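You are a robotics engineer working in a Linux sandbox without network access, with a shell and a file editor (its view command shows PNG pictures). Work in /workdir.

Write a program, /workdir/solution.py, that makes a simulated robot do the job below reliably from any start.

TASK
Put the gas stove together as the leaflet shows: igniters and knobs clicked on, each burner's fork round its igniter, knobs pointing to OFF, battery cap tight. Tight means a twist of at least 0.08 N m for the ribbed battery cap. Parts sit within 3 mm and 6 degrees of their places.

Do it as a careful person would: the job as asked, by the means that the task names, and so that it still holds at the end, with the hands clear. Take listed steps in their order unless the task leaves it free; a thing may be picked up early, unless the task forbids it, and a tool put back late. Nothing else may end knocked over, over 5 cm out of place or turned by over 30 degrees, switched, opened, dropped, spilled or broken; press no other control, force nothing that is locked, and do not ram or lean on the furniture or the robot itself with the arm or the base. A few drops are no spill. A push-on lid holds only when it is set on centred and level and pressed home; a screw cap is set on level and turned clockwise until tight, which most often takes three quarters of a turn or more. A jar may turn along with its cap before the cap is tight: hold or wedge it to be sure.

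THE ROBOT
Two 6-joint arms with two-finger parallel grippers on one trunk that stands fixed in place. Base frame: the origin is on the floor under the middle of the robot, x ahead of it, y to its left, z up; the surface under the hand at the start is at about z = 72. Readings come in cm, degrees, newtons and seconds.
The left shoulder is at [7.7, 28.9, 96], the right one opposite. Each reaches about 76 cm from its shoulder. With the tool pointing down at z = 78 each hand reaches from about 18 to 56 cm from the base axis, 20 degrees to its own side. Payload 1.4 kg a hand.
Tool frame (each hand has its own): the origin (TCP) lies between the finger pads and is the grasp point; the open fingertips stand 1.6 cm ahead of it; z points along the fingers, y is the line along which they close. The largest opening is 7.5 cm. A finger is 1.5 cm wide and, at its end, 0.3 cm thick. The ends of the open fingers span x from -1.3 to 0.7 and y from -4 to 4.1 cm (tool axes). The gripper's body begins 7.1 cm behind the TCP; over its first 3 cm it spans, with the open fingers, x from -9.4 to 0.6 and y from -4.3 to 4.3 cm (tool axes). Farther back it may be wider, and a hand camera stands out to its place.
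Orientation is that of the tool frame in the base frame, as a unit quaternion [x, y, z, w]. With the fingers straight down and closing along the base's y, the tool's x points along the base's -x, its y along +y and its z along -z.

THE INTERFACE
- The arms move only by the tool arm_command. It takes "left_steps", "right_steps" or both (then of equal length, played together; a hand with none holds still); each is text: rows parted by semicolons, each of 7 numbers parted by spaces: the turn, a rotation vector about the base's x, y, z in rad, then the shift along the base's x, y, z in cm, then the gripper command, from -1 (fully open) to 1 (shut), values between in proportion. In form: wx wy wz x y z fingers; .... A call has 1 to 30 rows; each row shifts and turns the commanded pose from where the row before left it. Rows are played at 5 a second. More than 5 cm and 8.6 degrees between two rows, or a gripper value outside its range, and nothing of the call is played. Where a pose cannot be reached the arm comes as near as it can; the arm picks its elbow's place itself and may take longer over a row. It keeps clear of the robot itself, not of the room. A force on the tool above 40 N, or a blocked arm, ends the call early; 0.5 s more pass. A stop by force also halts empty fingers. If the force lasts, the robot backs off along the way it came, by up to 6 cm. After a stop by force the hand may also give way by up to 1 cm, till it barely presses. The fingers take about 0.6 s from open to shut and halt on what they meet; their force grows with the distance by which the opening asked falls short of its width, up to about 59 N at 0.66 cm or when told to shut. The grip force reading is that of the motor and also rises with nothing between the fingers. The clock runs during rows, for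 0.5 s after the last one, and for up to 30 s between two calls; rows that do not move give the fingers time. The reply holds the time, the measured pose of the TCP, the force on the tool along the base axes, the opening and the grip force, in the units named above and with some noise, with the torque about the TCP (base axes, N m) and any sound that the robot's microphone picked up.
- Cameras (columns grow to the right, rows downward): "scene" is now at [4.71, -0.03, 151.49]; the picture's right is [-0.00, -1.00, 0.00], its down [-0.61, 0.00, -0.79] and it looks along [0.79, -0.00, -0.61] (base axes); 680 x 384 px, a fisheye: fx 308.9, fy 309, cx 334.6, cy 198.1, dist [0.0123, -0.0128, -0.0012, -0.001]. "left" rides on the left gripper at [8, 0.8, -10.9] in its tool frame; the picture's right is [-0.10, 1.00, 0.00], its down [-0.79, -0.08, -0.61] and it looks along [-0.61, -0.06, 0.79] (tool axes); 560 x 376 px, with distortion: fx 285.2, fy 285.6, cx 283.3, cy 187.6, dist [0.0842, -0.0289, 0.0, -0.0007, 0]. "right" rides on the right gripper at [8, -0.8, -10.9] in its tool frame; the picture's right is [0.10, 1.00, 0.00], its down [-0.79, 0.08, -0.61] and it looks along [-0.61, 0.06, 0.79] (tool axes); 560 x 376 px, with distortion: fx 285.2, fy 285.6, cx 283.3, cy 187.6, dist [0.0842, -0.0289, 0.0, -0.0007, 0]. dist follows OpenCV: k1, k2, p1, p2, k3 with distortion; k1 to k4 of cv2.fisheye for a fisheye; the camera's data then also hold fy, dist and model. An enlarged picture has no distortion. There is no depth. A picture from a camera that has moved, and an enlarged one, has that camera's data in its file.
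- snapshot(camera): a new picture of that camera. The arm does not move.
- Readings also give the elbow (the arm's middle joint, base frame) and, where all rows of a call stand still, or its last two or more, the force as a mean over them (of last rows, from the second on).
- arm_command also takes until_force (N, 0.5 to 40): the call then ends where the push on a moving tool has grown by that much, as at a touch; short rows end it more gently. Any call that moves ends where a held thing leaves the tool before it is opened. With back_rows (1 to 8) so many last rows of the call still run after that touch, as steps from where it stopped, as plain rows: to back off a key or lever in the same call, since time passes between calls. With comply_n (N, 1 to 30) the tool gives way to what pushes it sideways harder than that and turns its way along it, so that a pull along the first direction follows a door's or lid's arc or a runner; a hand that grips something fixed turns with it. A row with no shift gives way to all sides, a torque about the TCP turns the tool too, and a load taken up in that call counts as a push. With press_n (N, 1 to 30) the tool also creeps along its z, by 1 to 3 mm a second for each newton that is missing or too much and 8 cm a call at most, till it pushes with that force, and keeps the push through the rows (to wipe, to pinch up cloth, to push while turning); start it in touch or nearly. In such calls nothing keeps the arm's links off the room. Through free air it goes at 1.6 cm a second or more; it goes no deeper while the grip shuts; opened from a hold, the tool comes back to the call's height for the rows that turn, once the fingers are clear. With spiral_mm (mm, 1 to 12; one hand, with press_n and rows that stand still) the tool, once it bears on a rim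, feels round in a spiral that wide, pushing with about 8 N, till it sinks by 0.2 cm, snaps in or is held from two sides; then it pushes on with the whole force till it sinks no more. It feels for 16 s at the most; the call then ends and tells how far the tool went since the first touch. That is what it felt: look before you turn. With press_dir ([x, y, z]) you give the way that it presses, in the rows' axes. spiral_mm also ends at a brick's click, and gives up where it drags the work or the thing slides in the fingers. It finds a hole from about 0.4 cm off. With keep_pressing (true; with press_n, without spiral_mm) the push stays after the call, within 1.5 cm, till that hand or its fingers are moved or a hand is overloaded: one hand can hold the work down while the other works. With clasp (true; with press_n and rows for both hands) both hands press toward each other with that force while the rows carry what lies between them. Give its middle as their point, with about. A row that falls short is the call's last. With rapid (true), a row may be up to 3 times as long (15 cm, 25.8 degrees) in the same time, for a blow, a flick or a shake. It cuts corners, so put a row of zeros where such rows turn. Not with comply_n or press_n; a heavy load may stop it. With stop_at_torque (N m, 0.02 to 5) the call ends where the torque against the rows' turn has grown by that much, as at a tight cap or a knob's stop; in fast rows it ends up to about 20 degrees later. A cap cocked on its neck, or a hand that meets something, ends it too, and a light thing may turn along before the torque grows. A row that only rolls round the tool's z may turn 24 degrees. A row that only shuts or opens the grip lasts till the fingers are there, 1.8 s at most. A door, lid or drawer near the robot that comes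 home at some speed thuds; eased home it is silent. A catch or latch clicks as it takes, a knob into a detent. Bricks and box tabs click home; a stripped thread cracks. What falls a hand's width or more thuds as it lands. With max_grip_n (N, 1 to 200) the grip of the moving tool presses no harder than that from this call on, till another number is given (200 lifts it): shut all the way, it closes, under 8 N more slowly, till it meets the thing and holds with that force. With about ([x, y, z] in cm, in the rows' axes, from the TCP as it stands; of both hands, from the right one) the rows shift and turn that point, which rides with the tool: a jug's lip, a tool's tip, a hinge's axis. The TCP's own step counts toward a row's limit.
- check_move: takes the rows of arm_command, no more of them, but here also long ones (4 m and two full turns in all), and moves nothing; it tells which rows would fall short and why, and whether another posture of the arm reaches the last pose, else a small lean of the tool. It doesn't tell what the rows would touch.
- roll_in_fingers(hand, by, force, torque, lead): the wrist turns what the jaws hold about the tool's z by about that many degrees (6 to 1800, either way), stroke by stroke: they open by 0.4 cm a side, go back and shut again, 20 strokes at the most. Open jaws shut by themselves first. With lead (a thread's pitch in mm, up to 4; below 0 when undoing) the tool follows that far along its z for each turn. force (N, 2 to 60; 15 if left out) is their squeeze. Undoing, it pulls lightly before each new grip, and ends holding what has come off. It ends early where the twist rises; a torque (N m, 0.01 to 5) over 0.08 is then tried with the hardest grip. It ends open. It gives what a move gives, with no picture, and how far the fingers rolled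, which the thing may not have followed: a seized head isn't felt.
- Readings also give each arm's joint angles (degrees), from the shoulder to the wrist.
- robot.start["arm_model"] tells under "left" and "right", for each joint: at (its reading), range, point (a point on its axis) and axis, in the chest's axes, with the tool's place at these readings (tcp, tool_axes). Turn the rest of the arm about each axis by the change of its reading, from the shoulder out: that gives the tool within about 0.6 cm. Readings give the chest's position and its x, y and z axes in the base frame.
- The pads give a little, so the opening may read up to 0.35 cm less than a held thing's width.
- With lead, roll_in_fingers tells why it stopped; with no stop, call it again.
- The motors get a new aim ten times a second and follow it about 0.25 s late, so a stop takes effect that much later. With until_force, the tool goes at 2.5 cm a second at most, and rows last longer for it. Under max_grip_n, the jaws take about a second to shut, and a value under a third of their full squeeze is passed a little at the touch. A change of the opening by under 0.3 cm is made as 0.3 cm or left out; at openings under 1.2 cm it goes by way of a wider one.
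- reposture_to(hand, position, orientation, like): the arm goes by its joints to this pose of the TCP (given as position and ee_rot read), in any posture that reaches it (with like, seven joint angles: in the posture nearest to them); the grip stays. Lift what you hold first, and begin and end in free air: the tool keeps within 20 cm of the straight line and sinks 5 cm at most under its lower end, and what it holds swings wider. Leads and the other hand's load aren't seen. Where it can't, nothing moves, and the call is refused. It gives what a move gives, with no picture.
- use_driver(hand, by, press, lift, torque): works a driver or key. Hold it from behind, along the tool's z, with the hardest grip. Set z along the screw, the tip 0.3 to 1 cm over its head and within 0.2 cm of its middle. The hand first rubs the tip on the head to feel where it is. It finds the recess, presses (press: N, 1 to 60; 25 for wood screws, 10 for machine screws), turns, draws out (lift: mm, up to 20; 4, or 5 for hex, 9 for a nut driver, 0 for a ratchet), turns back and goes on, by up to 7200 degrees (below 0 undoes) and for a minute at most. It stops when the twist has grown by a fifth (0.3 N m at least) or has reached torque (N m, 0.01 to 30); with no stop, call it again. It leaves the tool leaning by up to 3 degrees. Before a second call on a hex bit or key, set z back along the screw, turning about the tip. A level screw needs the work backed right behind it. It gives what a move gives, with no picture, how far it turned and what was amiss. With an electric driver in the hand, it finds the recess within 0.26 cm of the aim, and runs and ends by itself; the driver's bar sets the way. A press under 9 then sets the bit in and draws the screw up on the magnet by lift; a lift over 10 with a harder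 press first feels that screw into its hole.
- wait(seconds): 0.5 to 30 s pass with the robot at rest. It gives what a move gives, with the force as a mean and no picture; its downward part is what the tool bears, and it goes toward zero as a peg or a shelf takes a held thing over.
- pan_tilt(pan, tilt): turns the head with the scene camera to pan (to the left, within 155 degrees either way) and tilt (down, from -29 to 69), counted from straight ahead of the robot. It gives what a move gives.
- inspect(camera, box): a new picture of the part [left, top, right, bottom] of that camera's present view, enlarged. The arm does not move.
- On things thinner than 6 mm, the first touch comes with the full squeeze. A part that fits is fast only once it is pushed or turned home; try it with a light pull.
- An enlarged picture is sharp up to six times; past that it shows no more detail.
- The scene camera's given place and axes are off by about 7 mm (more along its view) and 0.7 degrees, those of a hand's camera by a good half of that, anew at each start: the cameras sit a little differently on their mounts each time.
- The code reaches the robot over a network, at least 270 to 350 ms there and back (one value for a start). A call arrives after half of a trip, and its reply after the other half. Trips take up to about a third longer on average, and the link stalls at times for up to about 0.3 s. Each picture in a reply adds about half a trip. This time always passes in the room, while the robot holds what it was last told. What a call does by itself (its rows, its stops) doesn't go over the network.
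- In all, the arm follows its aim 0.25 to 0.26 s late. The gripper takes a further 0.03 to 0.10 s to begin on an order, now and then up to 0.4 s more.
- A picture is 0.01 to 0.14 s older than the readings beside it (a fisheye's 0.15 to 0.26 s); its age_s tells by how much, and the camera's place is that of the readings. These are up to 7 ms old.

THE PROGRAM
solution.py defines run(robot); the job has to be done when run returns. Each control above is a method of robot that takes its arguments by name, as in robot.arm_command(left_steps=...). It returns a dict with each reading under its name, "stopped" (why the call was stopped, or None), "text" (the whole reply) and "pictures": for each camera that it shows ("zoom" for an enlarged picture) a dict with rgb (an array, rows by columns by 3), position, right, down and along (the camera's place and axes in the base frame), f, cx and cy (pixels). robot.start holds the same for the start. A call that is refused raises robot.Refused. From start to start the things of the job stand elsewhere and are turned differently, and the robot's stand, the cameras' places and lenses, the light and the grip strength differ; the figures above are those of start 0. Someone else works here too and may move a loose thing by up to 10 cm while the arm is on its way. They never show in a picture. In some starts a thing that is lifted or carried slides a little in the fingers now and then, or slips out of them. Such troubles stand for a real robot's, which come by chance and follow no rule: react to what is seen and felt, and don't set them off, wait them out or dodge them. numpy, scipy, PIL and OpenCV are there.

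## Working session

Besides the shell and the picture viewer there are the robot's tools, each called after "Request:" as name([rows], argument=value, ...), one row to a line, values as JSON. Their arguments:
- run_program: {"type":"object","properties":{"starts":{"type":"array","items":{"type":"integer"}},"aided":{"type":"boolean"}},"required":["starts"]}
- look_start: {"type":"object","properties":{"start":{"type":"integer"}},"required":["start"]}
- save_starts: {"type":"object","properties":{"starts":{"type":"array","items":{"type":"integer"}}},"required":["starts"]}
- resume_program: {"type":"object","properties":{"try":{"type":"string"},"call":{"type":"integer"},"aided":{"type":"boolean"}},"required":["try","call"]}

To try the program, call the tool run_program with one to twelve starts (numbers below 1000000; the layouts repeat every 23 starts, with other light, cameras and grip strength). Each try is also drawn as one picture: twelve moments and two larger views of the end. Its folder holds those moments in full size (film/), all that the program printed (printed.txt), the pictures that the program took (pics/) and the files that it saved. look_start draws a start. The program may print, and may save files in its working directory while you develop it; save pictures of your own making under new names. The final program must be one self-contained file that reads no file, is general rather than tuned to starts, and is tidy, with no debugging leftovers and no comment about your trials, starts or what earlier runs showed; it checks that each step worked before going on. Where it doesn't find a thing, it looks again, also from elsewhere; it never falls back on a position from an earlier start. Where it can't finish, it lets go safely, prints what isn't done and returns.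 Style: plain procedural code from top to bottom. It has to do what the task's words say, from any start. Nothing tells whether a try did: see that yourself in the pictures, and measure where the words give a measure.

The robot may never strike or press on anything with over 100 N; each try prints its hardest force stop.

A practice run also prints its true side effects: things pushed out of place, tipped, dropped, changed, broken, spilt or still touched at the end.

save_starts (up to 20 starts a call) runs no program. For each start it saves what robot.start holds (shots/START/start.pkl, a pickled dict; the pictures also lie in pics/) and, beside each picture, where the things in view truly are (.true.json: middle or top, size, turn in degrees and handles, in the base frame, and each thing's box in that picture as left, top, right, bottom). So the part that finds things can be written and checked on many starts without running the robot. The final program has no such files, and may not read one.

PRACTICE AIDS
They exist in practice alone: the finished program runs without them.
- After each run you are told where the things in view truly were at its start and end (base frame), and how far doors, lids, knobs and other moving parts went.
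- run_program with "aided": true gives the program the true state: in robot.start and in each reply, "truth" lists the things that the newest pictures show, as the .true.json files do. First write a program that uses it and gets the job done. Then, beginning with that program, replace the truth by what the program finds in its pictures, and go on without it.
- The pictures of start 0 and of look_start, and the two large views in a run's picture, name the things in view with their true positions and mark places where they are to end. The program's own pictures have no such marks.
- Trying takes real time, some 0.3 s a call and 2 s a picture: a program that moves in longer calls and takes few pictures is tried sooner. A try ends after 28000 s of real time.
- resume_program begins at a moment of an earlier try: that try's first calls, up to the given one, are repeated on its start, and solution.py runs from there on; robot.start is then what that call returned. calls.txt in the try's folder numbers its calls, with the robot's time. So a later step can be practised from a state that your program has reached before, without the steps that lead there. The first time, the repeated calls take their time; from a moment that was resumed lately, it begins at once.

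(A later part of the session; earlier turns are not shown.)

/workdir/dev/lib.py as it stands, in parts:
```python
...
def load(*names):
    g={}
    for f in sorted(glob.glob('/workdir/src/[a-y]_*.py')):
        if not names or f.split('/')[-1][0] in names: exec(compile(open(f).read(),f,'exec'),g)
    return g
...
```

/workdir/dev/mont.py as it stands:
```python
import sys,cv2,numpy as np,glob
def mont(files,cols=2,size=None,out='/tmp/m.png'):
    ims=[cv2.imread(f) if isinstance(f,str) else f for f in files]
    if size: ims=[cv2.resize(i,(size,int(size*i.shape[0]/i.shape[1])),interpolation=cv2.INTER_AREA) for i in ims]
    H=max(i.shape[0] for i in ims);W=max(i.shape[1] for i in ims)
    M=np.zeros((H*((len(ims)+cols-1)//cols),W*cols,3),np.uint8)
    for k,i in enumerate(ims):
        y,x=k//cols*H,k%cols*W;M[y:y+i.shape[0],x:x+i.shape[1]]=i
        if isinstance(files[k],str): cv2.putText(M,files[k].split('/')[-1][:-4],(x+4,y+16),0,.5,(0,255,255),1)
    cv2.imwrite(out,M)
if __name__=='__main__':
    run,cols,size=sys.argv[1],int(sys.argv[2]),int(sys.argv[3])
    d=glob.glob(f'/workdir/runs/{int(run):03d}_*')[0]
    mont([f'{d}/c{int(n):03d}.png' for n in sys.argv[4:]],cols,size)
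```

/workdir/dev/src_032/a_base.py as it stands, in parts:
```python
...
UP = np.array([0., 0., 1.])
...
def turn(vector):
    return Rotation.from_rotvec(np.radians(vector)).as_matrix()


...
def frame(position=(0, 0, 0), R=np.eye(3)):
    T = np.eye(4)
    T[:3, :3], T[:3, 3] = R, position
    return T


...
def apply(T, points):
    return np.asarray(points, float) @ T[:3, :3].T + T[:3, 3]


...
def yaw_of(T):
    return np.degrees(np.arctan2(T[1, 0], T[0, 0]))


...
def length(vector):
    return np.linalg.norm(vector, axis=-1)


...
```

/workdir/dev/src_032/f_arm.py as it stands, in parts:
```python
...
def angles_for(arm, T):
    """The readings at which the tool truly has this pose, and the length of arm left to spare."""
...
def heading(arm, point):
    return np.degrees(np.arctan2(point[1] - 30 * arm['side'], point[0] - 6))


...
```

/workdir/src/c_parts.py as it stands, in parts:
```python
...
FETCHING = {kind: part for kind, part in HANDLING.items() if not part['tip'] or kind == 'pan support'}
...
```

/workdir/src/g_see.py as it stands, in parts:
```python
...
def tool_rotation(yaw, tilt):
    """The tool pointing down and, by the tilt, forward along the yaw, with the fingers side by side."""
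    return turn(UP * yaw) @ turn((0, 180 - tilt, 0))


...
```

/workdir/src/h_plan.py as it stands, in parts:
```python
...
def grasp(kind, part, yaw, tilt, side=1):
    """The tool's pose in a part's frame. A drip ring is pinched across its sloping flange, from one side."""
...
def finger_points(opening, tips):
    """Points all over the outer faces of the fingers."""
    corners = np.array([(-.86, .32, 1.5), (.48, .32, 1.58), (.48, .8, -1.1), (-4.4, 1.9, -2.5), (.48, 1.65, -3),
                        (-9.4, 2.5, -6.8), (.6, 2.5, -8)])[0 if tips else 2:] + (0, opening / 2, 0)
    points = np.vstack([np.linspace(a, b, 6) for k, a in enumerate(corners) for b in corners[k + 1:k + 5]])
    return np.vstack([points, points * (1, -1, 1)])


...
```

```bash
cd /workdir/dev; cat build.py harness.py ed.py log.sh show.py dry.py; ls
```

```text
"""build.py [--final] [--from RUN CALL] [--level N] [--tail file] [NAME=value ...]"""
import sys,glob,base64,os,re
a=sys.argv[1:];os.chdir('/workdir')
parts=[open(f).read().rstrip('\n')+'\n\n\n' for f in sorted(glob.glob('src/[a-z]_*.py'))]
text=''.join(parts).rstrip('\n')+'\n'
if '--final' in a:
    text=''.join(l for l in text.splitlines(True) if not l.rstrip().endswith('# dev'))
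else:
    res=None
    if '--from' in a:
        i=a.index('--from');d=glob.glob('runs/%03d_*'%int(a[i+1])+(a[i+3] if len(a)>i+3 and a[i+3].startswith('start') else ''))[0];res=base64.b64encode(open(d+'/state%04d.pkl'%int(a[i+2]),'rb').read())
    lv=int(a[a.index('--level')+1]) if '--level' in a else 1
    import pickle
    if not os.path.exists('dev/keys.txt'):
        K={}
        for s in range(20):
            d=pickle.load(open(f'shots/{s}/start.pkl','rb'));K[round(d['left_position'][1]+d['right_position'][0],2)]=s
        open('dev/keys.txt','w').write(repr(K))
    text+='\nKEYS='+open('dev/keys.txt').read()
    text+='\n\nLEVEL=%d\nRESUME=%r\nUNTIL=99\n'%(lv,res)+''.join(x+'\n' for x in a if re.match(r'^[A-Z_]+=',x))+open('dev/harness.py').read()
    if '--tail' in a: text+='\n'+open('dev/'+a[a.index('--tail')+1]).read()
import dis,builtins,types
def codes(c):
    yield c
    for k in c.co_consts:
        if isinstance(k,types.CodeType): yield from codes(k)
C=compile(text,'solution.py','exec');defined={i.argval for i in dis.get_instructions(C) if i.opname in('STORE_NAME','STORE_GLOBAL')}|set(dir(builtins))
used={i.argval for c in codes(C) for i in dis.get_instructions(c) if i.opname in('LOAD_GLOBAL','LOAD_NAME')}-{'__name__'}
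assert not used-defined,used-defined
if '--final' in a: print('unused',defined-used-set(dir(builtins)))
open('solution.py','w').write(text);print('built',len(text.splitlines()),'lines')
import pickle, base64, time, sys
DEV = dict(n=0, log=[], level=LEVEL, t0=time.time(), shots=0)
def note(*items, level=1):
    text = ' '.join(np.array2string(np.round(a, 2), separator=',', max_line_width=999, suppress_small=True).replace(' ', '') if isinstance(a, np.ndarray)
                    else '%.2f' % a if isinstance(a, (float, np.floating)) else str(a) for a in items)
    with open('notes.txt', 'a') as f: f.write('%d|%d %s\n' % (level, DEV['n'], text))
    if level <= DEV['level']: print(DEV['n'], text)
def keep(tag, picture, items):
    DEV['shots'] += 1
    with open('k%04d_%d.pkl' % (DEV['n'], DEV['shots']), 'wb') as f:
        pickle.dump(dict({k: v for k, v in picture.items() if k not in ('rgb', 'edges', 'colours', 'hidden')}, tag=tag, items=items, n=picture.get('n', DEV['n']),
                         hidden=cv2.imencode('.png', picture['hidden'])[1], image=cv2.imencode('.png', picture['raw'])[1]), f)
class Proxy:
    def __init__(self, robot): self.robot, self.start = robot, robot.start
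    Refused = property(lambda self: self.robot.Refused)
    def __getattr__(self, name):
        def call(**k):
            r = getattr(self.robot, name)(**k); DEV['n'] += 1; DEV['last'] = r
            with open('calls.pkl', 'ab') as f: pickle.dump((DEV['n'], name, k, {a: b for a, b in r.items() if a != 'pictures'}), f)
            if r.get('truth'): DEV['truth'] = r['truth']
            for line in r['text'].split('\n'):
                if any(w in line.lower() for w in ('sound', 'click', 'thud', 'crack', 'hear')): note('HEARD', line[:150])
            return r
        return call
def checkpoint(job, label):
    state = dict(job, robot=None, arms={n: dict(a, robot=None) for n, a in job['arms'].items()}, n=DEV['n'])
    with open('state%04d.pkl' % DEV['n'], 'wb') as f: pickle.dump(state, f)
    note('== ', label, 't', round(time.time() - DEV['t0']), level=0)
def restore(robot):
    job = pickle.loads(base64.b64decode(RESUME)); job['robot'] = robot; DEV['n'] = job.pop('n')
    for a in job['arms'].values(): a['robot'] = robot
    job.setdefault('stale', False)
    for a in job['arms'].values(): a.setdefault('views', 6)
    return job
def true_of(T, kind):
    things = DEV.get('truth') or []
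    things = things['things'] if isinstance(things, dict) else things
    c = apply(T, UP * SHAPES[kind]['height'] / 2)
    things = [t for t in things if abs(t['size'][2] - SHAPES[kind]['height']) < .3 and abs(min(t['size'][:2]) - 2 * SHAPES[kind]['radius']) < .4]
    if not things: return ''
    t = min(things, key=lambda t: length(np.array(t['centre']) - c))
    return 'TRUE-EST z %.2f tilt %s' % (t['centre'][2] - c[2], t.get('tilt'))
def report(arm, goal, tag, shot=False):
    T = tool_pose(arm) @ arm['held']['in_hand']; x = twist_of(T @ inverse(goal), goal[:3, 3]); R = turn(UP * -heading(arm, goal[:3, 3])); true = ''
    if shot and globals().get('SHOTS') and tag != 'aimed':
        picture = picture_of(arm, arm['held']['kind'], T, 30); keep(tag, picture, [('stove', goal @ inverse(DEV['seat'])), (arm['held']['kind'], tool_pose(arm) @ arm['held']['in_hand'])])
        true = true_of(raised(T, TABLE + DEV['seat'][2, 3] - goal[2, 3]), arm['held']['kind'])
    note('  ', tag, 'off', R @ x[3:], 'turn', R @ x[:3], 'F', arm['force'].round(), 'w', arm['width'], true, level=1)

def wanted_step(job, kind, side):
    robot, number, only = job['robot'], steps().index((kind, side)), globals().get('ONLY')
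    if isinstance(only, dict): only = only.get(KEYS.get(round(robot.start['left_position'][1] + robot.start['right_position'][0], 2)))
    if number < job.get('step', 0) or number > UNTIL or number in globals().get('SKIP', ()) or (only is not None and number not in only): return False
    job['step'] = number; checkpoint(job, f'{number} {kind} {side}')
    return True
if RESUME:
    new_arm = lambda *a: None
    begin = lambda job: None
def reach_of(arm):
    return length(arm['read'][:2, 3] - (6, 30 * arm['side']))
_fit = fit_part
def fit_part(job, kind, side):
    if not _fit(job, kind, side):
        note('== FAILED', kind, side, level=0); stand_down(job)
        if DEV['n'] > 1700: return False
    return True
def sub(name,old,new,count=1):
    import glob
    f=glob.glob('/workdir/src/%s_*.py'%name)[0] if len(name)==1 else name;s=open(f).read()
    assert old in s,('NOT FOUND',name,old[:60]);open(f,'w').write(s.replace(old,new,count))
def between(name,a,b,new):
    import glob
    f=glob.glob('/workdir/src/%s_*.py'%name)[0] if len(name)==1 else name;s=open(f).read()
    i=s.index(a);j=s.index(b,i+1) if b else len(s);open(f,'w').write(s[:i]+new+s[j:])
#!/bin/bash
# log.sh RUN from to [levels]
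awk -F'|' -v a=$2 -v b=$3 -v L=${4:-1} '{split($2,x," "); if (x[1]>=a && x[1]<=b && $1<=L) print substr($2,1,165)}' /workdir/runs/0$1/notes.txt | grep -v "sighting" | sed 's/ (the readings are.*//; s/; the commanded pose.*//; s/\(stove 0[.0-9]* \[[^]]*\]\).*/\1/'
"""show.py RUN[_startS] cols size  n[:mode] ...   mode: c crop round items, r raw, h hidden"""
from lib import *
g=load('a','b','c','d','e')
def rundir(run): return sorted(glob.glob('/workdir/runs/%03d_%s'%(int(run.split('_')[0]),run.split('_')[1] if '_' in run else '*')))[0]
def kept(f):
    p=pickle.load(open(f,'rb'));p['raw']=cv2.imdecode(p['image'],1);p['rgb']=cv2.GaussianBlur(p['raw'].astype('float32'),(0,0),.8);p['hidden']=cv2.imdecode(p['hidden'],0);return p
def draw(p,mode,size):
    items=[(g['SHAPES'][k],T) for k,T in p['items']];q=dict(p,rgb=p['raw'].astype('float32'))
    if 'h' in mode: q['rgb']=np.where(p['hidden'][...,None]>0,q['rgb']*.6+(90,0,0),q['rgb'])
    if 'c' in mode: return overlay(g,q,items[-1:],box=size)
    return overlay(g,q,[] if 'r' in mode else items,k=size/p['size'][0])
if __name__=='__main__':
    d=rundir(sys.argv[1]);ims=[]
    for a in sys.argv[4:]:
        n,mode=(a+':').split(':')[:2]
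        for f in sorted(glob.glob(d+'/k%04d_*.pkl'%int(n))) if n.isdigit() else [f for f in sorted(glob.glob(d+'/k*.pkl')) if n in pickle.load(open(f,'rb'))['tag']]:
            p=kept(f);im=draw(p,mode,int(sys.argv[3]));cv2.putText(im,f.split('/')[-1][1:5]+' '+p['tag'],(4,16),0,.5,(0,255,255),1);ims.append(im)
    mont(ims[:24],int(sys.argv[2]))
from lib import *
g=load();exec(open('/workdir/src/z_run.py').read(),g);globals().update({k:v for k,v in g.items() if not k.startswith('__')})
g['note']=lambda *a,level=0:0
L=pickle.load(open('layouts.pkl','rb'))
st=pickle.load(open('/workdir/runs/024_start0/'+sorted(f.split('/')[-1] for f in glob.glob('/workdir/runs/024_start0/state*'))[0],'rb'))
for s in map(int,sys.argv[1].split(',')):
    S,th=L[s];job=dict(stove=S,things=list(th),seated=[],arms={n:dict(a,errors=a["errors"]*0,views=6) for n,a in st['arms'].items()});out=[];t=time.time();job['outline']=outline_of(job)
    for n,(kind,side) in enumerate(steps()):
        seat=seat_of(kind,side);goal=S@seat;txt=f'{n}:'
        for at in range(5):
            try: p=next_move(job,kind,goal,at)
            except Setback: txt+='X';break
            arm,G,end,x=p['arm'],p['grasp'],S@p['end'],p['thing'];a,b=backward(arm['side'],x['pose']@G),backward(arm['side'],end@G)
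            txt+=('' if x['kind']==kind else x['kind'][:3]+' ')+f"{arm['name'][0]}{180-lean_of(G):.0f}/{p['cost']:.0f}"+(f"(sp{a[1]:.1f})" if a[1]<1.2 else '')
            job['things']=[y for y in job['things'] if y is not x]
            if not p['fetch']: break
            txt+='@%.0f,%.0f,%.0f>'%tuple((inverse(S)@end)[:3,3]);job['things'].append(dict(kind=x['kind'],pose=end))
        job['seated'].append((kind,seat));out.append(txt)
    print(s,round(time.time()-t),'stove %.0f,%.0f'%tuple(S[:2,3]),' '.join(out),flush=True)
ba.py
body.pkl
build.py
calls.py
crop.py
dry.py
e1.py
e10.py
e2.py
e3.py
e4.py
e5.py
e6.py
e7.py
e8.py
e9.py
ed.py
explib.py
fingfit.py
harness.py
keys.txt
kin.py
kin0.py
layouts.pkl
lib.py
log.sh
makers.py
mk.sh
mklay.py
mont.py
r1.py
r2.py
r3.py
r4.py
r5.py
show.py
src_022
src_023
src_024
src_027
src_032
stove_ba.py
t1.py
t10.py
t11.py
t12.py
t13.py
t14.py
t15.py
t16.py
t17.py
t18.py
t19.py
t2.py
t20.py
t21.py
t22.py
t23.py
t24.py
t25.py
t26.py
t27.py
t28.py
t29.py
t3.py
t30.py
t31.py
t32.py
t33.py
t4.py
t5.py
t6.py
t7.py
t7b.py
t8.py
t9.py
vis0.py
```

```bash
cd /workdir/dev; cat lib.py; ./log.sh 32_start6 500 600 2 | head -70; python - <<E
from lib import *
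g=load();globals().update({k:v for k,v in g.items() if not k.startswith('__')})
L=pickle.load(open('layouts.pkl','rb'))
print(L.keys() if isinstance(L,dict) else len(L))
for s in (L if isinstance(L,dict) else range(len(L))):
    S,th=L[s]
    far=[(t['kind'],round(min(length(t['pose'][:2,3]-(6,30*k)) for k in (1,-1)),1)) for t in th]
    print(s,[f for f in sorted(far,key=lambda f:-f[1]) if f[1]>62])
E
```

```text
import glob,pickle,json,sys,time
def load(*names):
    g={}
    for f in sorted(glob.glob('/workdir/src/[a-y]_*.py')):
        if not names or f.split('/')[-1][0] in names: exec(compile(open(f).read(),f,'exec'),g)
    return g
import cv2,numpy as np
from mont import mont
_L={}
def rlog(run):
    if run not in _L:
        d=glob.glob(f'/workdir/runs/{run:03d}_*' if isinstance(run,int) else f'/workdir/runs/{run}')[0];_L[run]=(d,pickle.load(open(d+'/log.pkl','rb')))
    return _L[run]
def rawpic(run,n):
    d,L=rlog(run);c=dict(L[n-1][3]['cam']);c['rgb']=cv2.imread(f'{d}/c{n:03d}.png')[...,::-1].copy();c['state']=L[n-1][3]['state'];c['which']=L[n-1][2]['camera'];return c
def overlay(g,pic,items,k=2,box=None,gam=.75):
    im=(255*(np.clip(pic['rgb'][...,::-1],0,255)/255.)**gam).astype('uint8').copy();allp=[]
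    for it in items:
        P=g['visible_edges'](pic,it[0],it[1],it[2] if len(it)>2 else ())[0];u=g['project'](pic,P);allp.append(u[g['in_view'](pic,u)])
    u=np.vstack(allp) if allp else np.zeros((0,2));x0=y0=0
    if box and len(u):
        c=(u.min(0)+u.max(0))/2;s=int((u.max(0)-u.min(0)).max()*.6+8);x0,y0=int(c[0])-s,int(c[1])-s
        im=cv2.copyMakeBorder(im,900,900,900,900,0)[y0+900:y0+900+2*s,x0+900:x0+900+2*s];k=box/(2*s)
    im=cv2.resize(im,None,fx=k,fy=k,interpolation=cv2.INTER_CUBIC)
    for a in u: cv2.circle(im,tuple(((a-(x0,y0)+.5)*k-.5).round().astype(int).tolist()),1,(255,0,255),-1)
    return im
def dimfit(g,maker,par,free,views,prior={},reaches=(5,4,3,2.5,2.5),sig=.15):
    """views: [pic,T,doubt,others]; joint fit of dims and poses"""
    ap,tw,pr,inv=g['apply'],g['twist'],g['project'],g['inverse'];par0=dict(par);T0=[v[1] for v in views];nf=len(free);x=np.zeros(nf+6*len(views));x[:nf]=[par[k] for k in free]
    ob=g['blocked'];orr=g['raster']
    def alled(sh,eye):
        g['blocked']=lambda s,p,e,sense=1:np.zeros(len(p),bool);r=g['edges'](sh,eye);g['blocked']=ob;return r
    for reach in reaches:
        pp={**par,**dict(zip(free,x))};sh=maker(**pp);g['raster']=lambda p:None;shs=[maker(**{**pp,f:pp[f]+1e-6}) for f in free];g['raster']=orr;Js=[];rs=[]
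        for k,(pic,_,doubt,oth) in enumerate(views):
            piv=ap(T0[k],[0,0,sh['height']/2]);xs=x[nf+6*k:nf+6*k+6];T=tw(xs,piv)@T0[k];eye=ap(inv(T),pic['pose'][:3,3]);P,D=alled(sh,eye)
            V=ap(inv(T),g['visible_edges'](pic,sh,T,oth)[0]);vis=(np.abs(P[:,None]-V[None]).sum(2).min(1)<1e-6)
            uv,nv=g['normals'](pic,ap(T,P),D@T[:3,:3].T);z=np.clip(pic['focus'][0]/600,1,1.6);off,ok=g['find_edges'](pic,uv,nv,reach*z);ok&=vis
            J=np.zeros((ok.sum(),len(x)))
            for j,s in enumerate(shs):
                P2=alled(s,eye)[0]
                if len(P2)==len(P): J[:,j]=((pr(pic,ap(T,P2))-uv)*nv).sum(1)[ok]/1e-6
            for j in range(6): J[:,nf+6*k+j]=((pr(pic,ap(tw(xs+1e-4*np.eye(6)[j],piv)@T0[k],P))-uv)*nv).sum(1)[ok]/1e-4
            Js.append(J/z);rs.append(-off[ok]/z)
        J=np.vstack(Js);r0=np.concatenate(rs);dx=np.zeros(len(x));W=np.zeros((len(x),len(x)));m=np.zeros(len(x))
        for j,f in enumerate(free): m[j],s=prior.get(f,(par0[f],sig));W[j,j]=1/s**2
        for k,v in enumerate(views): W[nf+6*k:nf+6*k+6,nf+6*k:nf+6*k+6]=np.linalg.inv(v[2])
        for it in range(5):
            r=r0+J@dx;w=1/(1+(r/(reach*.25))**2);A=J.T@(J*w[:,None])+W;dx-=np.linalg.solve(A,J.T@(w*r)+W@(x+dx-m))
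        x+=dx
    par.update({f:float(v) for f,v in zip(free,x)});sd=np.sqrt(np.diag(np.linalg.inv(A)));sh=maker(**par)
    for k,v in enumerate(views): v[1]=tw(x[nf+6*k:nf+6*k+6],ap(T0[k],[0,0,sh['height']/2]))@T0[k]
    print('  rms',[round(float(np.median(np.abs(a))*1.48),2) if len(a) else None for a in rs][:14],' '.join('%s=%.3f(%.0f)'%(f,par[f],sd[j]*1000) for j,f in enumerate(free)))
    return x[nf:].reshape(-1,6)
500 seated knob 0.75 [-0.42,0.73,-1.35,0.02,-0.02,0.]
500    truth TRUE-EST z 0.00 tilt 0
500 ==  17 battery cap 0 t 1390
500 plan battery cap True 91.53 right 58.00
502 thing battery cap 0.87 [-0.06,0.15,-0.,0.27,0.29,-0.03] -0.05
504 thing battery cap 0.88 [-0.08,0.21,0.,0.21,0.06,-0.09] -0.13
505 settled 1 off 0.08 dz -1.51 turn [-0.35,1.11,-0.13]
506 down [0.38,-0.09,0.26,0.3,-0.08,0.63] [-0.3,-0.6,2.]
508 gripped 0.00 [0.17,-0.96,0.15,-0.9,0.08,-0.49] gap -1.01
508 SETBACK the battery cap is not in the fingers
515 plan battery cap True 107.58 right 58.00
516 SETBACK the right arm does not get where it is sent
523 plan battery cap True 107.58 right 58.00
525 thing battery cap 0.52 [-0.03,-0.04,-0.,0.07,-0.15,-0.27] -0.40
527 thing battery cap 0.38 [-0.03,0.03,-0.,-0.33,0.24,0.27] -0.13
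528 thing battery cap 0.88 [-0.04,0.03,0.,2.2,-0.33,0.29] -0.11
537 settled 8 off 0.36 dz -6.89 turn [-0.22,15.53,1.34]
538 down [-0.23,-13.07,-1.49,0.28,0.11,2.67] [-11.6,0.1,10.6]
538 SETBACK the fingers do not get round the battery cap
545 SETBACK the battery cap is out of reach
545 SETBACK the battery cap is out of reach
545 SETBACK the battery cap is out of reach
545 SETBACK the battery cap is out of reach
545 SETBACK the battery cap is out of reach
545 SETBACK the battery cap is out of reach
545 SETBACK the battery cap is out of reach
545 SETBACK the battery cap is out of reach
545 SETBACK the battery cap is out of reach
545 SETBACK the battery cap is out of reach
545 SETBACK the battery cap is out of reach
545 == FAILED battery cap 0
546 ==  18 pan support -1 t 1525
546 plan pan support False 58.07 left 40.00
548 thing pan support 0.91 [0.29,0.02,0.09,0.13,0.24,0.14] 0.16
550 thing pan support 0.84 [-0.01,-0.01,0.06,-0.06,0.11,-0.04] 0.12
552 settled 2 off 0.07 dz -1.30 turn [-2.33,0.51,-1.15]
553 down [2.11,0.71,1.12,0.01,0.,0.22] [-1.5,-0.1,1.5]
555 gripped 0.55 [2.06,0.1,-0.57,0.12,0.22,0.19] gap 0.20
558 held 0.77 [-1.91,0.41,0.22,0.12,-0.,-0.01]
558 held 0.77 [-1.91,0.4,0.22,0.12,-0.,-0.01]
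558 held 0.77 [-1.92,0.4,0.22,0.12,-0.,-0.01]
559 stove 0.65 [-0.39,-0.18,-0.06,0.04,-0.02,0.22]
565 settled 5 off 0.04 dz -1.69 turn [-1.94,1.94,-0.21]
565    aimed off [0.42,0.03,2.14] turn [2.36,-1.41,0.21] F [2.,-0.,-6.] w 0.54 
567 stove 0.70 [-0.42,-0.08,-0.32,-0.,-0.26,0.12]
567    entered off [-0.22,0.07,0.15] turn [2.04,0.56,0.55] F [0.,0.,-1.] w 0.54 
571 stove 0.69 [-0.34,-0.07,-0.27,-0.02,-0.24,0.21]
572 seated pan support 0.86 [0.05,-0.05,0.,-0.,-0.05,-0.04]
572    truth TRUE-EST z -0.05 tilt 0
572 ==  19 pan support 1 t 1602
572 plan pan support False 64.79 right 40.00
575 thing pan support 0.94 [-0.48,0.24,6.76,-1.46,-0.82,-0.07] -0.07
575 plan pan support False 62.01 right 40.00
577 thing pan support 0.93 [0.06,-0.08,0.06,0.04,0.03,0.01] -0.06
579 thing pan support 0.84 [0.02,0.03,-0.05,-0.05,0.06,-0.09] -0.15
579 settled 0 off 0.12 dz -1.07 turn [0.25,1.18,-0.2]
580 down [-0.25,-0.03,0.11,-0.01,-0.02,0.1] [-0.3,-0.6,2.1]
582 gripped 0.55 [0.11,0.01,0.14,0.07,0.,0.05] gap 0.07
585 held 0.80 [-0.04,0.11,-0.08,0.04,-0.,0.05]
586 stove 0.64 [0.44,-0.17,0.2,-0.01,0.32,0.15]
591 settled 4 off 0.10 dz -1.85 turn [-0.54,1.41,0.29]
591    aimed off [0.41,-0.09,2.3] turn [-0.07,-1.5,-0.29] F [3.,1.,-5.] w 0.55 
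593 stove 0.79 [0.34,0.01,0.2,0.06,0.25,0.05]
593    entered off [-0.21,-0.01,0.09] turn [-0.07,0.5,-0.27] F [0.,-0.,-1.] w 0.55 
597 stove 0.74 [0.27,-0.02,0.14,0.04,0.22,0.16]
598 seated pan support 0.87 [-0.03,0.08,0.14,0.03,-0.05,-0.08]
598    truth TRUE-EST z -0.05 tilt 0
598 ==  end t 1673
dict_keys([0, 1, 2, 3, 4, 5, 6, 7, 8, 10])
0 [('battery cap', np.float64(72.0)), ('knob', np.float64(64.6)), ('knob', np.float64(62.5))]
1 [('knob', np.float64(69.7)), ('pan support', np.float64(62.5))]
2 [('battery cap', np.float64(72.3)), ('pan support', np.float64(68.2)), ('knob', np.float64(62.2))]
3 [('battery cap', np.float64(71.5)), ('knob', np.float64(66.4)), ('knob', np.float64(63.2))]
4 [('battery cap', np.float64(70.8)), ('knob', np.float64(65.5))]
5 [('battery cap', np.float64(70.3)), ('knob', np.float64(68.9)), ('knob', np.float64(64.4)), ('pan support', np.float64(62.4))]
6 [('battery cap', np.float64(71.3)), ('knob', np.float64(63.2)), ('knob', np.float64(62.4))]
7 [('battery cap', np.float64(68.5)), ('pan support', np.float64(65.2)), ('knob', np.float64(62.8))]
8 [('battery cap', np.float64(71.4)), ('knob', np.float64(65.6))]
10 [('pan support', np.float64(69.6)), ('battery cap', np.float64(62.8))]
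```

```bash
cd /workdir/dev; python - <<E
from lib import *
g=load();globals().update({k:v for k,v in g.items() if not k.startswith('__')})
st=pickle.load(open('/workdir/runs/032_start6/state0500.pkl','rb'))
arm=st['arms']['right'];th=[t for t in st['things'] if t['kind']=='battery cap'][0];P=th['pose'][:3,3]
print(P,length(P[:2]-(6,-30)),arm['errors'].round(1),arm['mount'][:3,3])
for t in (54,56,58): print('grip',t,angles_for(arm,th['pose']@grasp('battery cap',FETCHING['battery cap'],heading(arm,P)-yaw_of(th['pose']),t)))
fingers=finger_points(0,True)
for roll in (0,30,45,60,75,90,-45,-60,-90):
  for tilt in (54,58,62,66,70,74):
    best=None
    for swing in (-20,-15,-10,-5,0,5,10,15,20):
        R=tool_rotation(heading(arm,P)+swing,tilt)@turn(UP*roll)
        edge=np.array((.47,-.32*np.sign(roll),1.58))
        T=frame(P+UP*2.45+turn(UP*(heading(arm,P)+swing))[:,0]*1.8-R@edge,R)
        q,sp=angles_for(arm,T);cam=apply(T,[arm['mount'][:3,3], arm['mount'][:3,3] + (-1, 0, -2.5)])[:,2].min()-72
        r=(round(sp,2),swing,round(cam,1),round(apply(T,fingers)[:,2].min()-72,1),q.round(),round(apply(T,edge*(1,-1,1))[2]-apply(T,edge)[2],2))
        if best is None or r[0]>best[0]: best=r
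    if best[2]>1: print(roll,tilt,best)
E
```

```text
[ 77.2783196  -28.93037213  71.98639643] 71.28634476000475 [ 0.4 -0.7  0.2 -0.5  0.1  0.2  0.1 -0.2  0.1 -2.   0.6 -3.7  0.2 -0.
 -0.1  0.   0.  -0.   0.5  0.1  0.4] [  7.89634926  -0.66393128 -11.02946995]
grip 54 (array([ 0.65131917, 93.97419157, 13.77      , 20.77925538, 89.41500044,
        3.58019987]), np.float64(-0.33242672058260325))
grip 56 (array([ 0.65818526, 87.53167028, 28.48661996, 10.50125501, 89.41295934,
        3.57432261]), np.float64(0.4249305866950408))
grip 58 (array([ 0.65684229, 83.68363397, 38.02354281,  2.81193945, 89.40395628,
        3.56386009]), np.float64(1.1513986971652557))
0 54 (np.float64(-2.35), 0, np.float64(3.8), np.float64(2.4), array([ 1., 93., 14., 22., 89.,  4.]), np.float64(0.0))
0 58 (np.float64(-1.14), 0, np.float64(2.8), np.float64(2.4), array([ 1., 94., 14., 16., 89.,  4.]), np.float64(0.0))
0 62 (np.float64(-0.06), 0, np.float64(1.8), np.float64(2.4), array([ 1., 96., 14., 11., 89.,  4.]), np.float64(0.0))
30 54 (np.float64(-1.84), -10, np.float64(4.5), np.float64(2.4), array([ 0., 93., 14., 22., 97., 39.]), np.float64(0.26))
30 58 (np.float64(-0.68), -10, np.float64(3.5), np.float64(2.4), array([ 0., 95., 14., 16., 98., 39.]), np.float64(0.27))
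30 62 (np.float64(0.33), -10, np.float64(2.5), np.float64(2.4), array([ 1., 90., 27.,  4., 98., 38.]), np.float64(0.28))
30 66 (np.float64(1.2), -10, np.float64(1.5), np.float64(2.4), array([ 1., 86., 39., -8., 99., 38.]), np.float64(0.29))
45 54 (np.float64(-1.23), -15, np.float64(5.4), np.float64(2.4), array([  0.,  94.,  14.,  21., 101.,  57.]), np.float64(0.37))
45 58 (np.float64(-0.14), -15, np.float64(4.5), np.float64(2.4), array([  1.,  95.,  14.,  16., 102.,  57.]), np.float64(0.38))
45 62 (np.float64(0.8), -15, np.float64(3.5), np.float64(2.4), array([  1.,  87.,  34.,  -0., 103.,  56.]), np.float64(0.4))
45 66 (np.float64(1.59), -15, np.float64(2.5), np.float64(2.4), array([  1.,  85.,  42., -10., 103.,  55.]), np.float64(0.41))
45 70 (np.float64(2.21), -15, np.float64(1.6), np.float64(2.4), array([  1.,  85.,  47., -19., 104.,  54.]), np.float64(0.43))
60 54 (np.float64(-0.51), -15, np.float64(6.6), np.float64(2.4), array([ -0.,  95.,  14.,  20., 101.,  72.]), np.float64(0.45))
60 58 (np.float64(0.5), -15, np.float64(5.7), np.float64(2.4), array([ -0.,  89.,  30.,   7., 102.,  71.]), np.float64(0.47))
60 62 (np.float64(1.35), -15, np.float64(4.8), np.float64(2.4), array([  0.,  85.,  40.,  -4., 102.,  70.]), np.float64(0.49))
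60 66 (np.float64(2.05), -15, np.float64(3.9), np.float64(2.4), array([  0.,  84.,  46., -14., 103.,  70.]), np.float64(0.51))
60 70 (np.float64(2.57), -15, np.float64(3.0), np.float64(2.4), array([  0.,  84.,  50., -22., 103.,  69.]), np.float64(0.52))
60 74 (np.float64(2.91), -15, np.float64(2.1), np.float64(2.4), array([  1.,  85.,  52., -29., 104.,  68.]), np.float64(0.53))
75 54 (np.float64(0.23), -20, np.float64(8.0), np.float64(2.4), array([  0.,  91.,  25.,  15., 106.,  90.]), np.float64(0.5))
75 58 (np.float64(1.12), -20, np.float64(7.2), np.float64(2.4), array([  1.,  86.,  38.,   2., 107.,  89.]), np.float64(0.52))
75 62 (np.float64(1.86), -20, np.float64(6.4), np.float64(2.4), array([  1.,  84.,  45.,  -7., 107.,  88.]), np.float64(0.55))
75 66 (np.float64(2.45), -15, np.float64(5.5), np.float64(2.4), array([ -0.,  84.,  49., -17., 103.,  84.]), np.float64(0.56))
75 70 (np.float64(2.85), -15, np.float64(4.6), np.float64(2.4), array([  0.,  85.,  52., -24., 103.,  83.]), np.float64(0.58))
75 74 (np.float64(3.07), -15, np.float64(3.7), np.float64(2.4), array([  0.,  86.,  54., -31., 103.,  82.]), np.float64(0.59))
90 54 (np.float64(0.9), -20, np.float64(9.6), np.float64(2.4), array([  0.,  87.,  35.,   8., 106., 105.]), np.float64(0.52))
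90 58 (np.float64(1.68), -20, np.float64(8.8), np.float64(2.4), array([  1.,  85.,  43.,  -2., 107., 104.]), np.float64(0.54))
90 62 (np.float64(2.31), -20, np.float64(8.1), np.float64(2.4), array([  1.,  84.,  48., -10., 107., 103.]), np.float64(0.57))
90 66 (np.float64(2.76), -20, np.float64(7.3), np.float64(2.4), array([  1.,  84.,  51., -18., 108., 102.]), np.float64(0.58))
90 70 (np.float64(3.03), -20, np.float64(6.4), np.float64(2.3), array([  1.,  86.,  53., -26., 109., 101.]), np.float64(0.6))
90 74 (np.float64(3.12), -20, np.float64(5.6), np.float64(2.0), array([  1.,  88.,  54., -32., 110.,  99.]), np.float64(0.62))
-45 54 (np.float64(-1.34), 15, np.float64(6.2), np.float64(2.4), array([  1.,  94.,  14.,  22.,  78., -50.]), np.float64(0.37))
-45 58 (np.float64(-0.24), 15, np.float64(5.3), np.float64(2.4), array([  1.,  95.,  14.,  17.,  77., -49.]), np.float64(0.38))
-45 62 (np.float64(0.72), 15, np.float64(4.3), np.float64(2.4), array([  1.,  88.,  33.,   1.,  76., -49.]), np.float64(0.4))
-45 66 (np.float64(1.52), 15, np.float64(3.4), np.float64(2.4), array([  0.,  85.,  42.,  -9.,  76., -48.]), np.float64(0.41))
-45 70 (np.float64(2.16), 15, np.float64(2.5), np.float64(2.4), array([  0.,  85.,  47., -18.,  75., -47.]), np.float64(0.43))
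-45 74 (np.float64(2.62), 10, np.float64(1.5), np.float64(2.4), array([  1.,  85.,  50., -27.,  80., -44.]), np.float64(0.44))
-60 54 (np.float64(-0.63), 15, np.float64(7.5), np.float64(2.4), array([  2.,  95.,  14.,  21.,  78., -65.]), np.float64(0.45))
-60 58 (np.float64(0.39), 15, np.float64(6.7), np.float64(2.4), array([  1.,  89.,  28.,   8.,  78., -64.]), np.float64(0.47))
-60 62 (np.float64(1.26), 15, np.float64(5.8), np.float64(2.4), array([  1.,  86.,  39.,  -3.,  77., -63.]), np.float64(0.49))
-60 66 (np.float64(1.98), 15, np.float64(5.0), np.float64(2.4), array([  1.,  84.,  46., -13.,  76., -63.]), np.float64(0.51))
-60 70 (np.float64(2.52), 15, np.float64(4.1), np.float64(2.4), array([  1.,  84.,  50., -21.,  76., -62.]), np.float64(0.52))
-60 74 (np.float64(2.88), 15, np.float64(3.2), np.float64(2.4), array([  1.,  85.,  52., -28.,  75., -61.]), np.float64(0.53))
-90 54 (np.float64(0.79), 20, np.float64(10.6), np.float64(2.4), array([  1.,  87.,  34.,  10.,  74., -98.]), np.float64(0.52))
-90 58 (np.float64(1.59), 20, np.float64(10.0), np.float64(2.4), array([  1.,  85.,  42.,  -1.,  73., -97.]), np.float64(0.54))
-90 62 (np.float64(2.24), 20, np.float64(9.2), np.float64(2.4), array([  1.,  84.,  48.,  -9.,  72., -96.]), np.float64(0.57))
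-90 66 (np.float64(2.72), 20, np.float64(8.5), np.float64(2.4), array([  0.,  84.,  51., -17.,  71., -95.]), np.float64(0.58))
-90 70 (np.float64(3.01), 15, np.float64(7.7), np.float64(2.3), array([  2.,  86.,  53., -25.,  76., -91.]), np.float64(0.6))
-90 74 (np.float64(3.12), 15, np.float64(6.9), np.float64(2.0), array([  1.,  87.,  54., -32.,  76., -91.]), np.float64(0.62))
```

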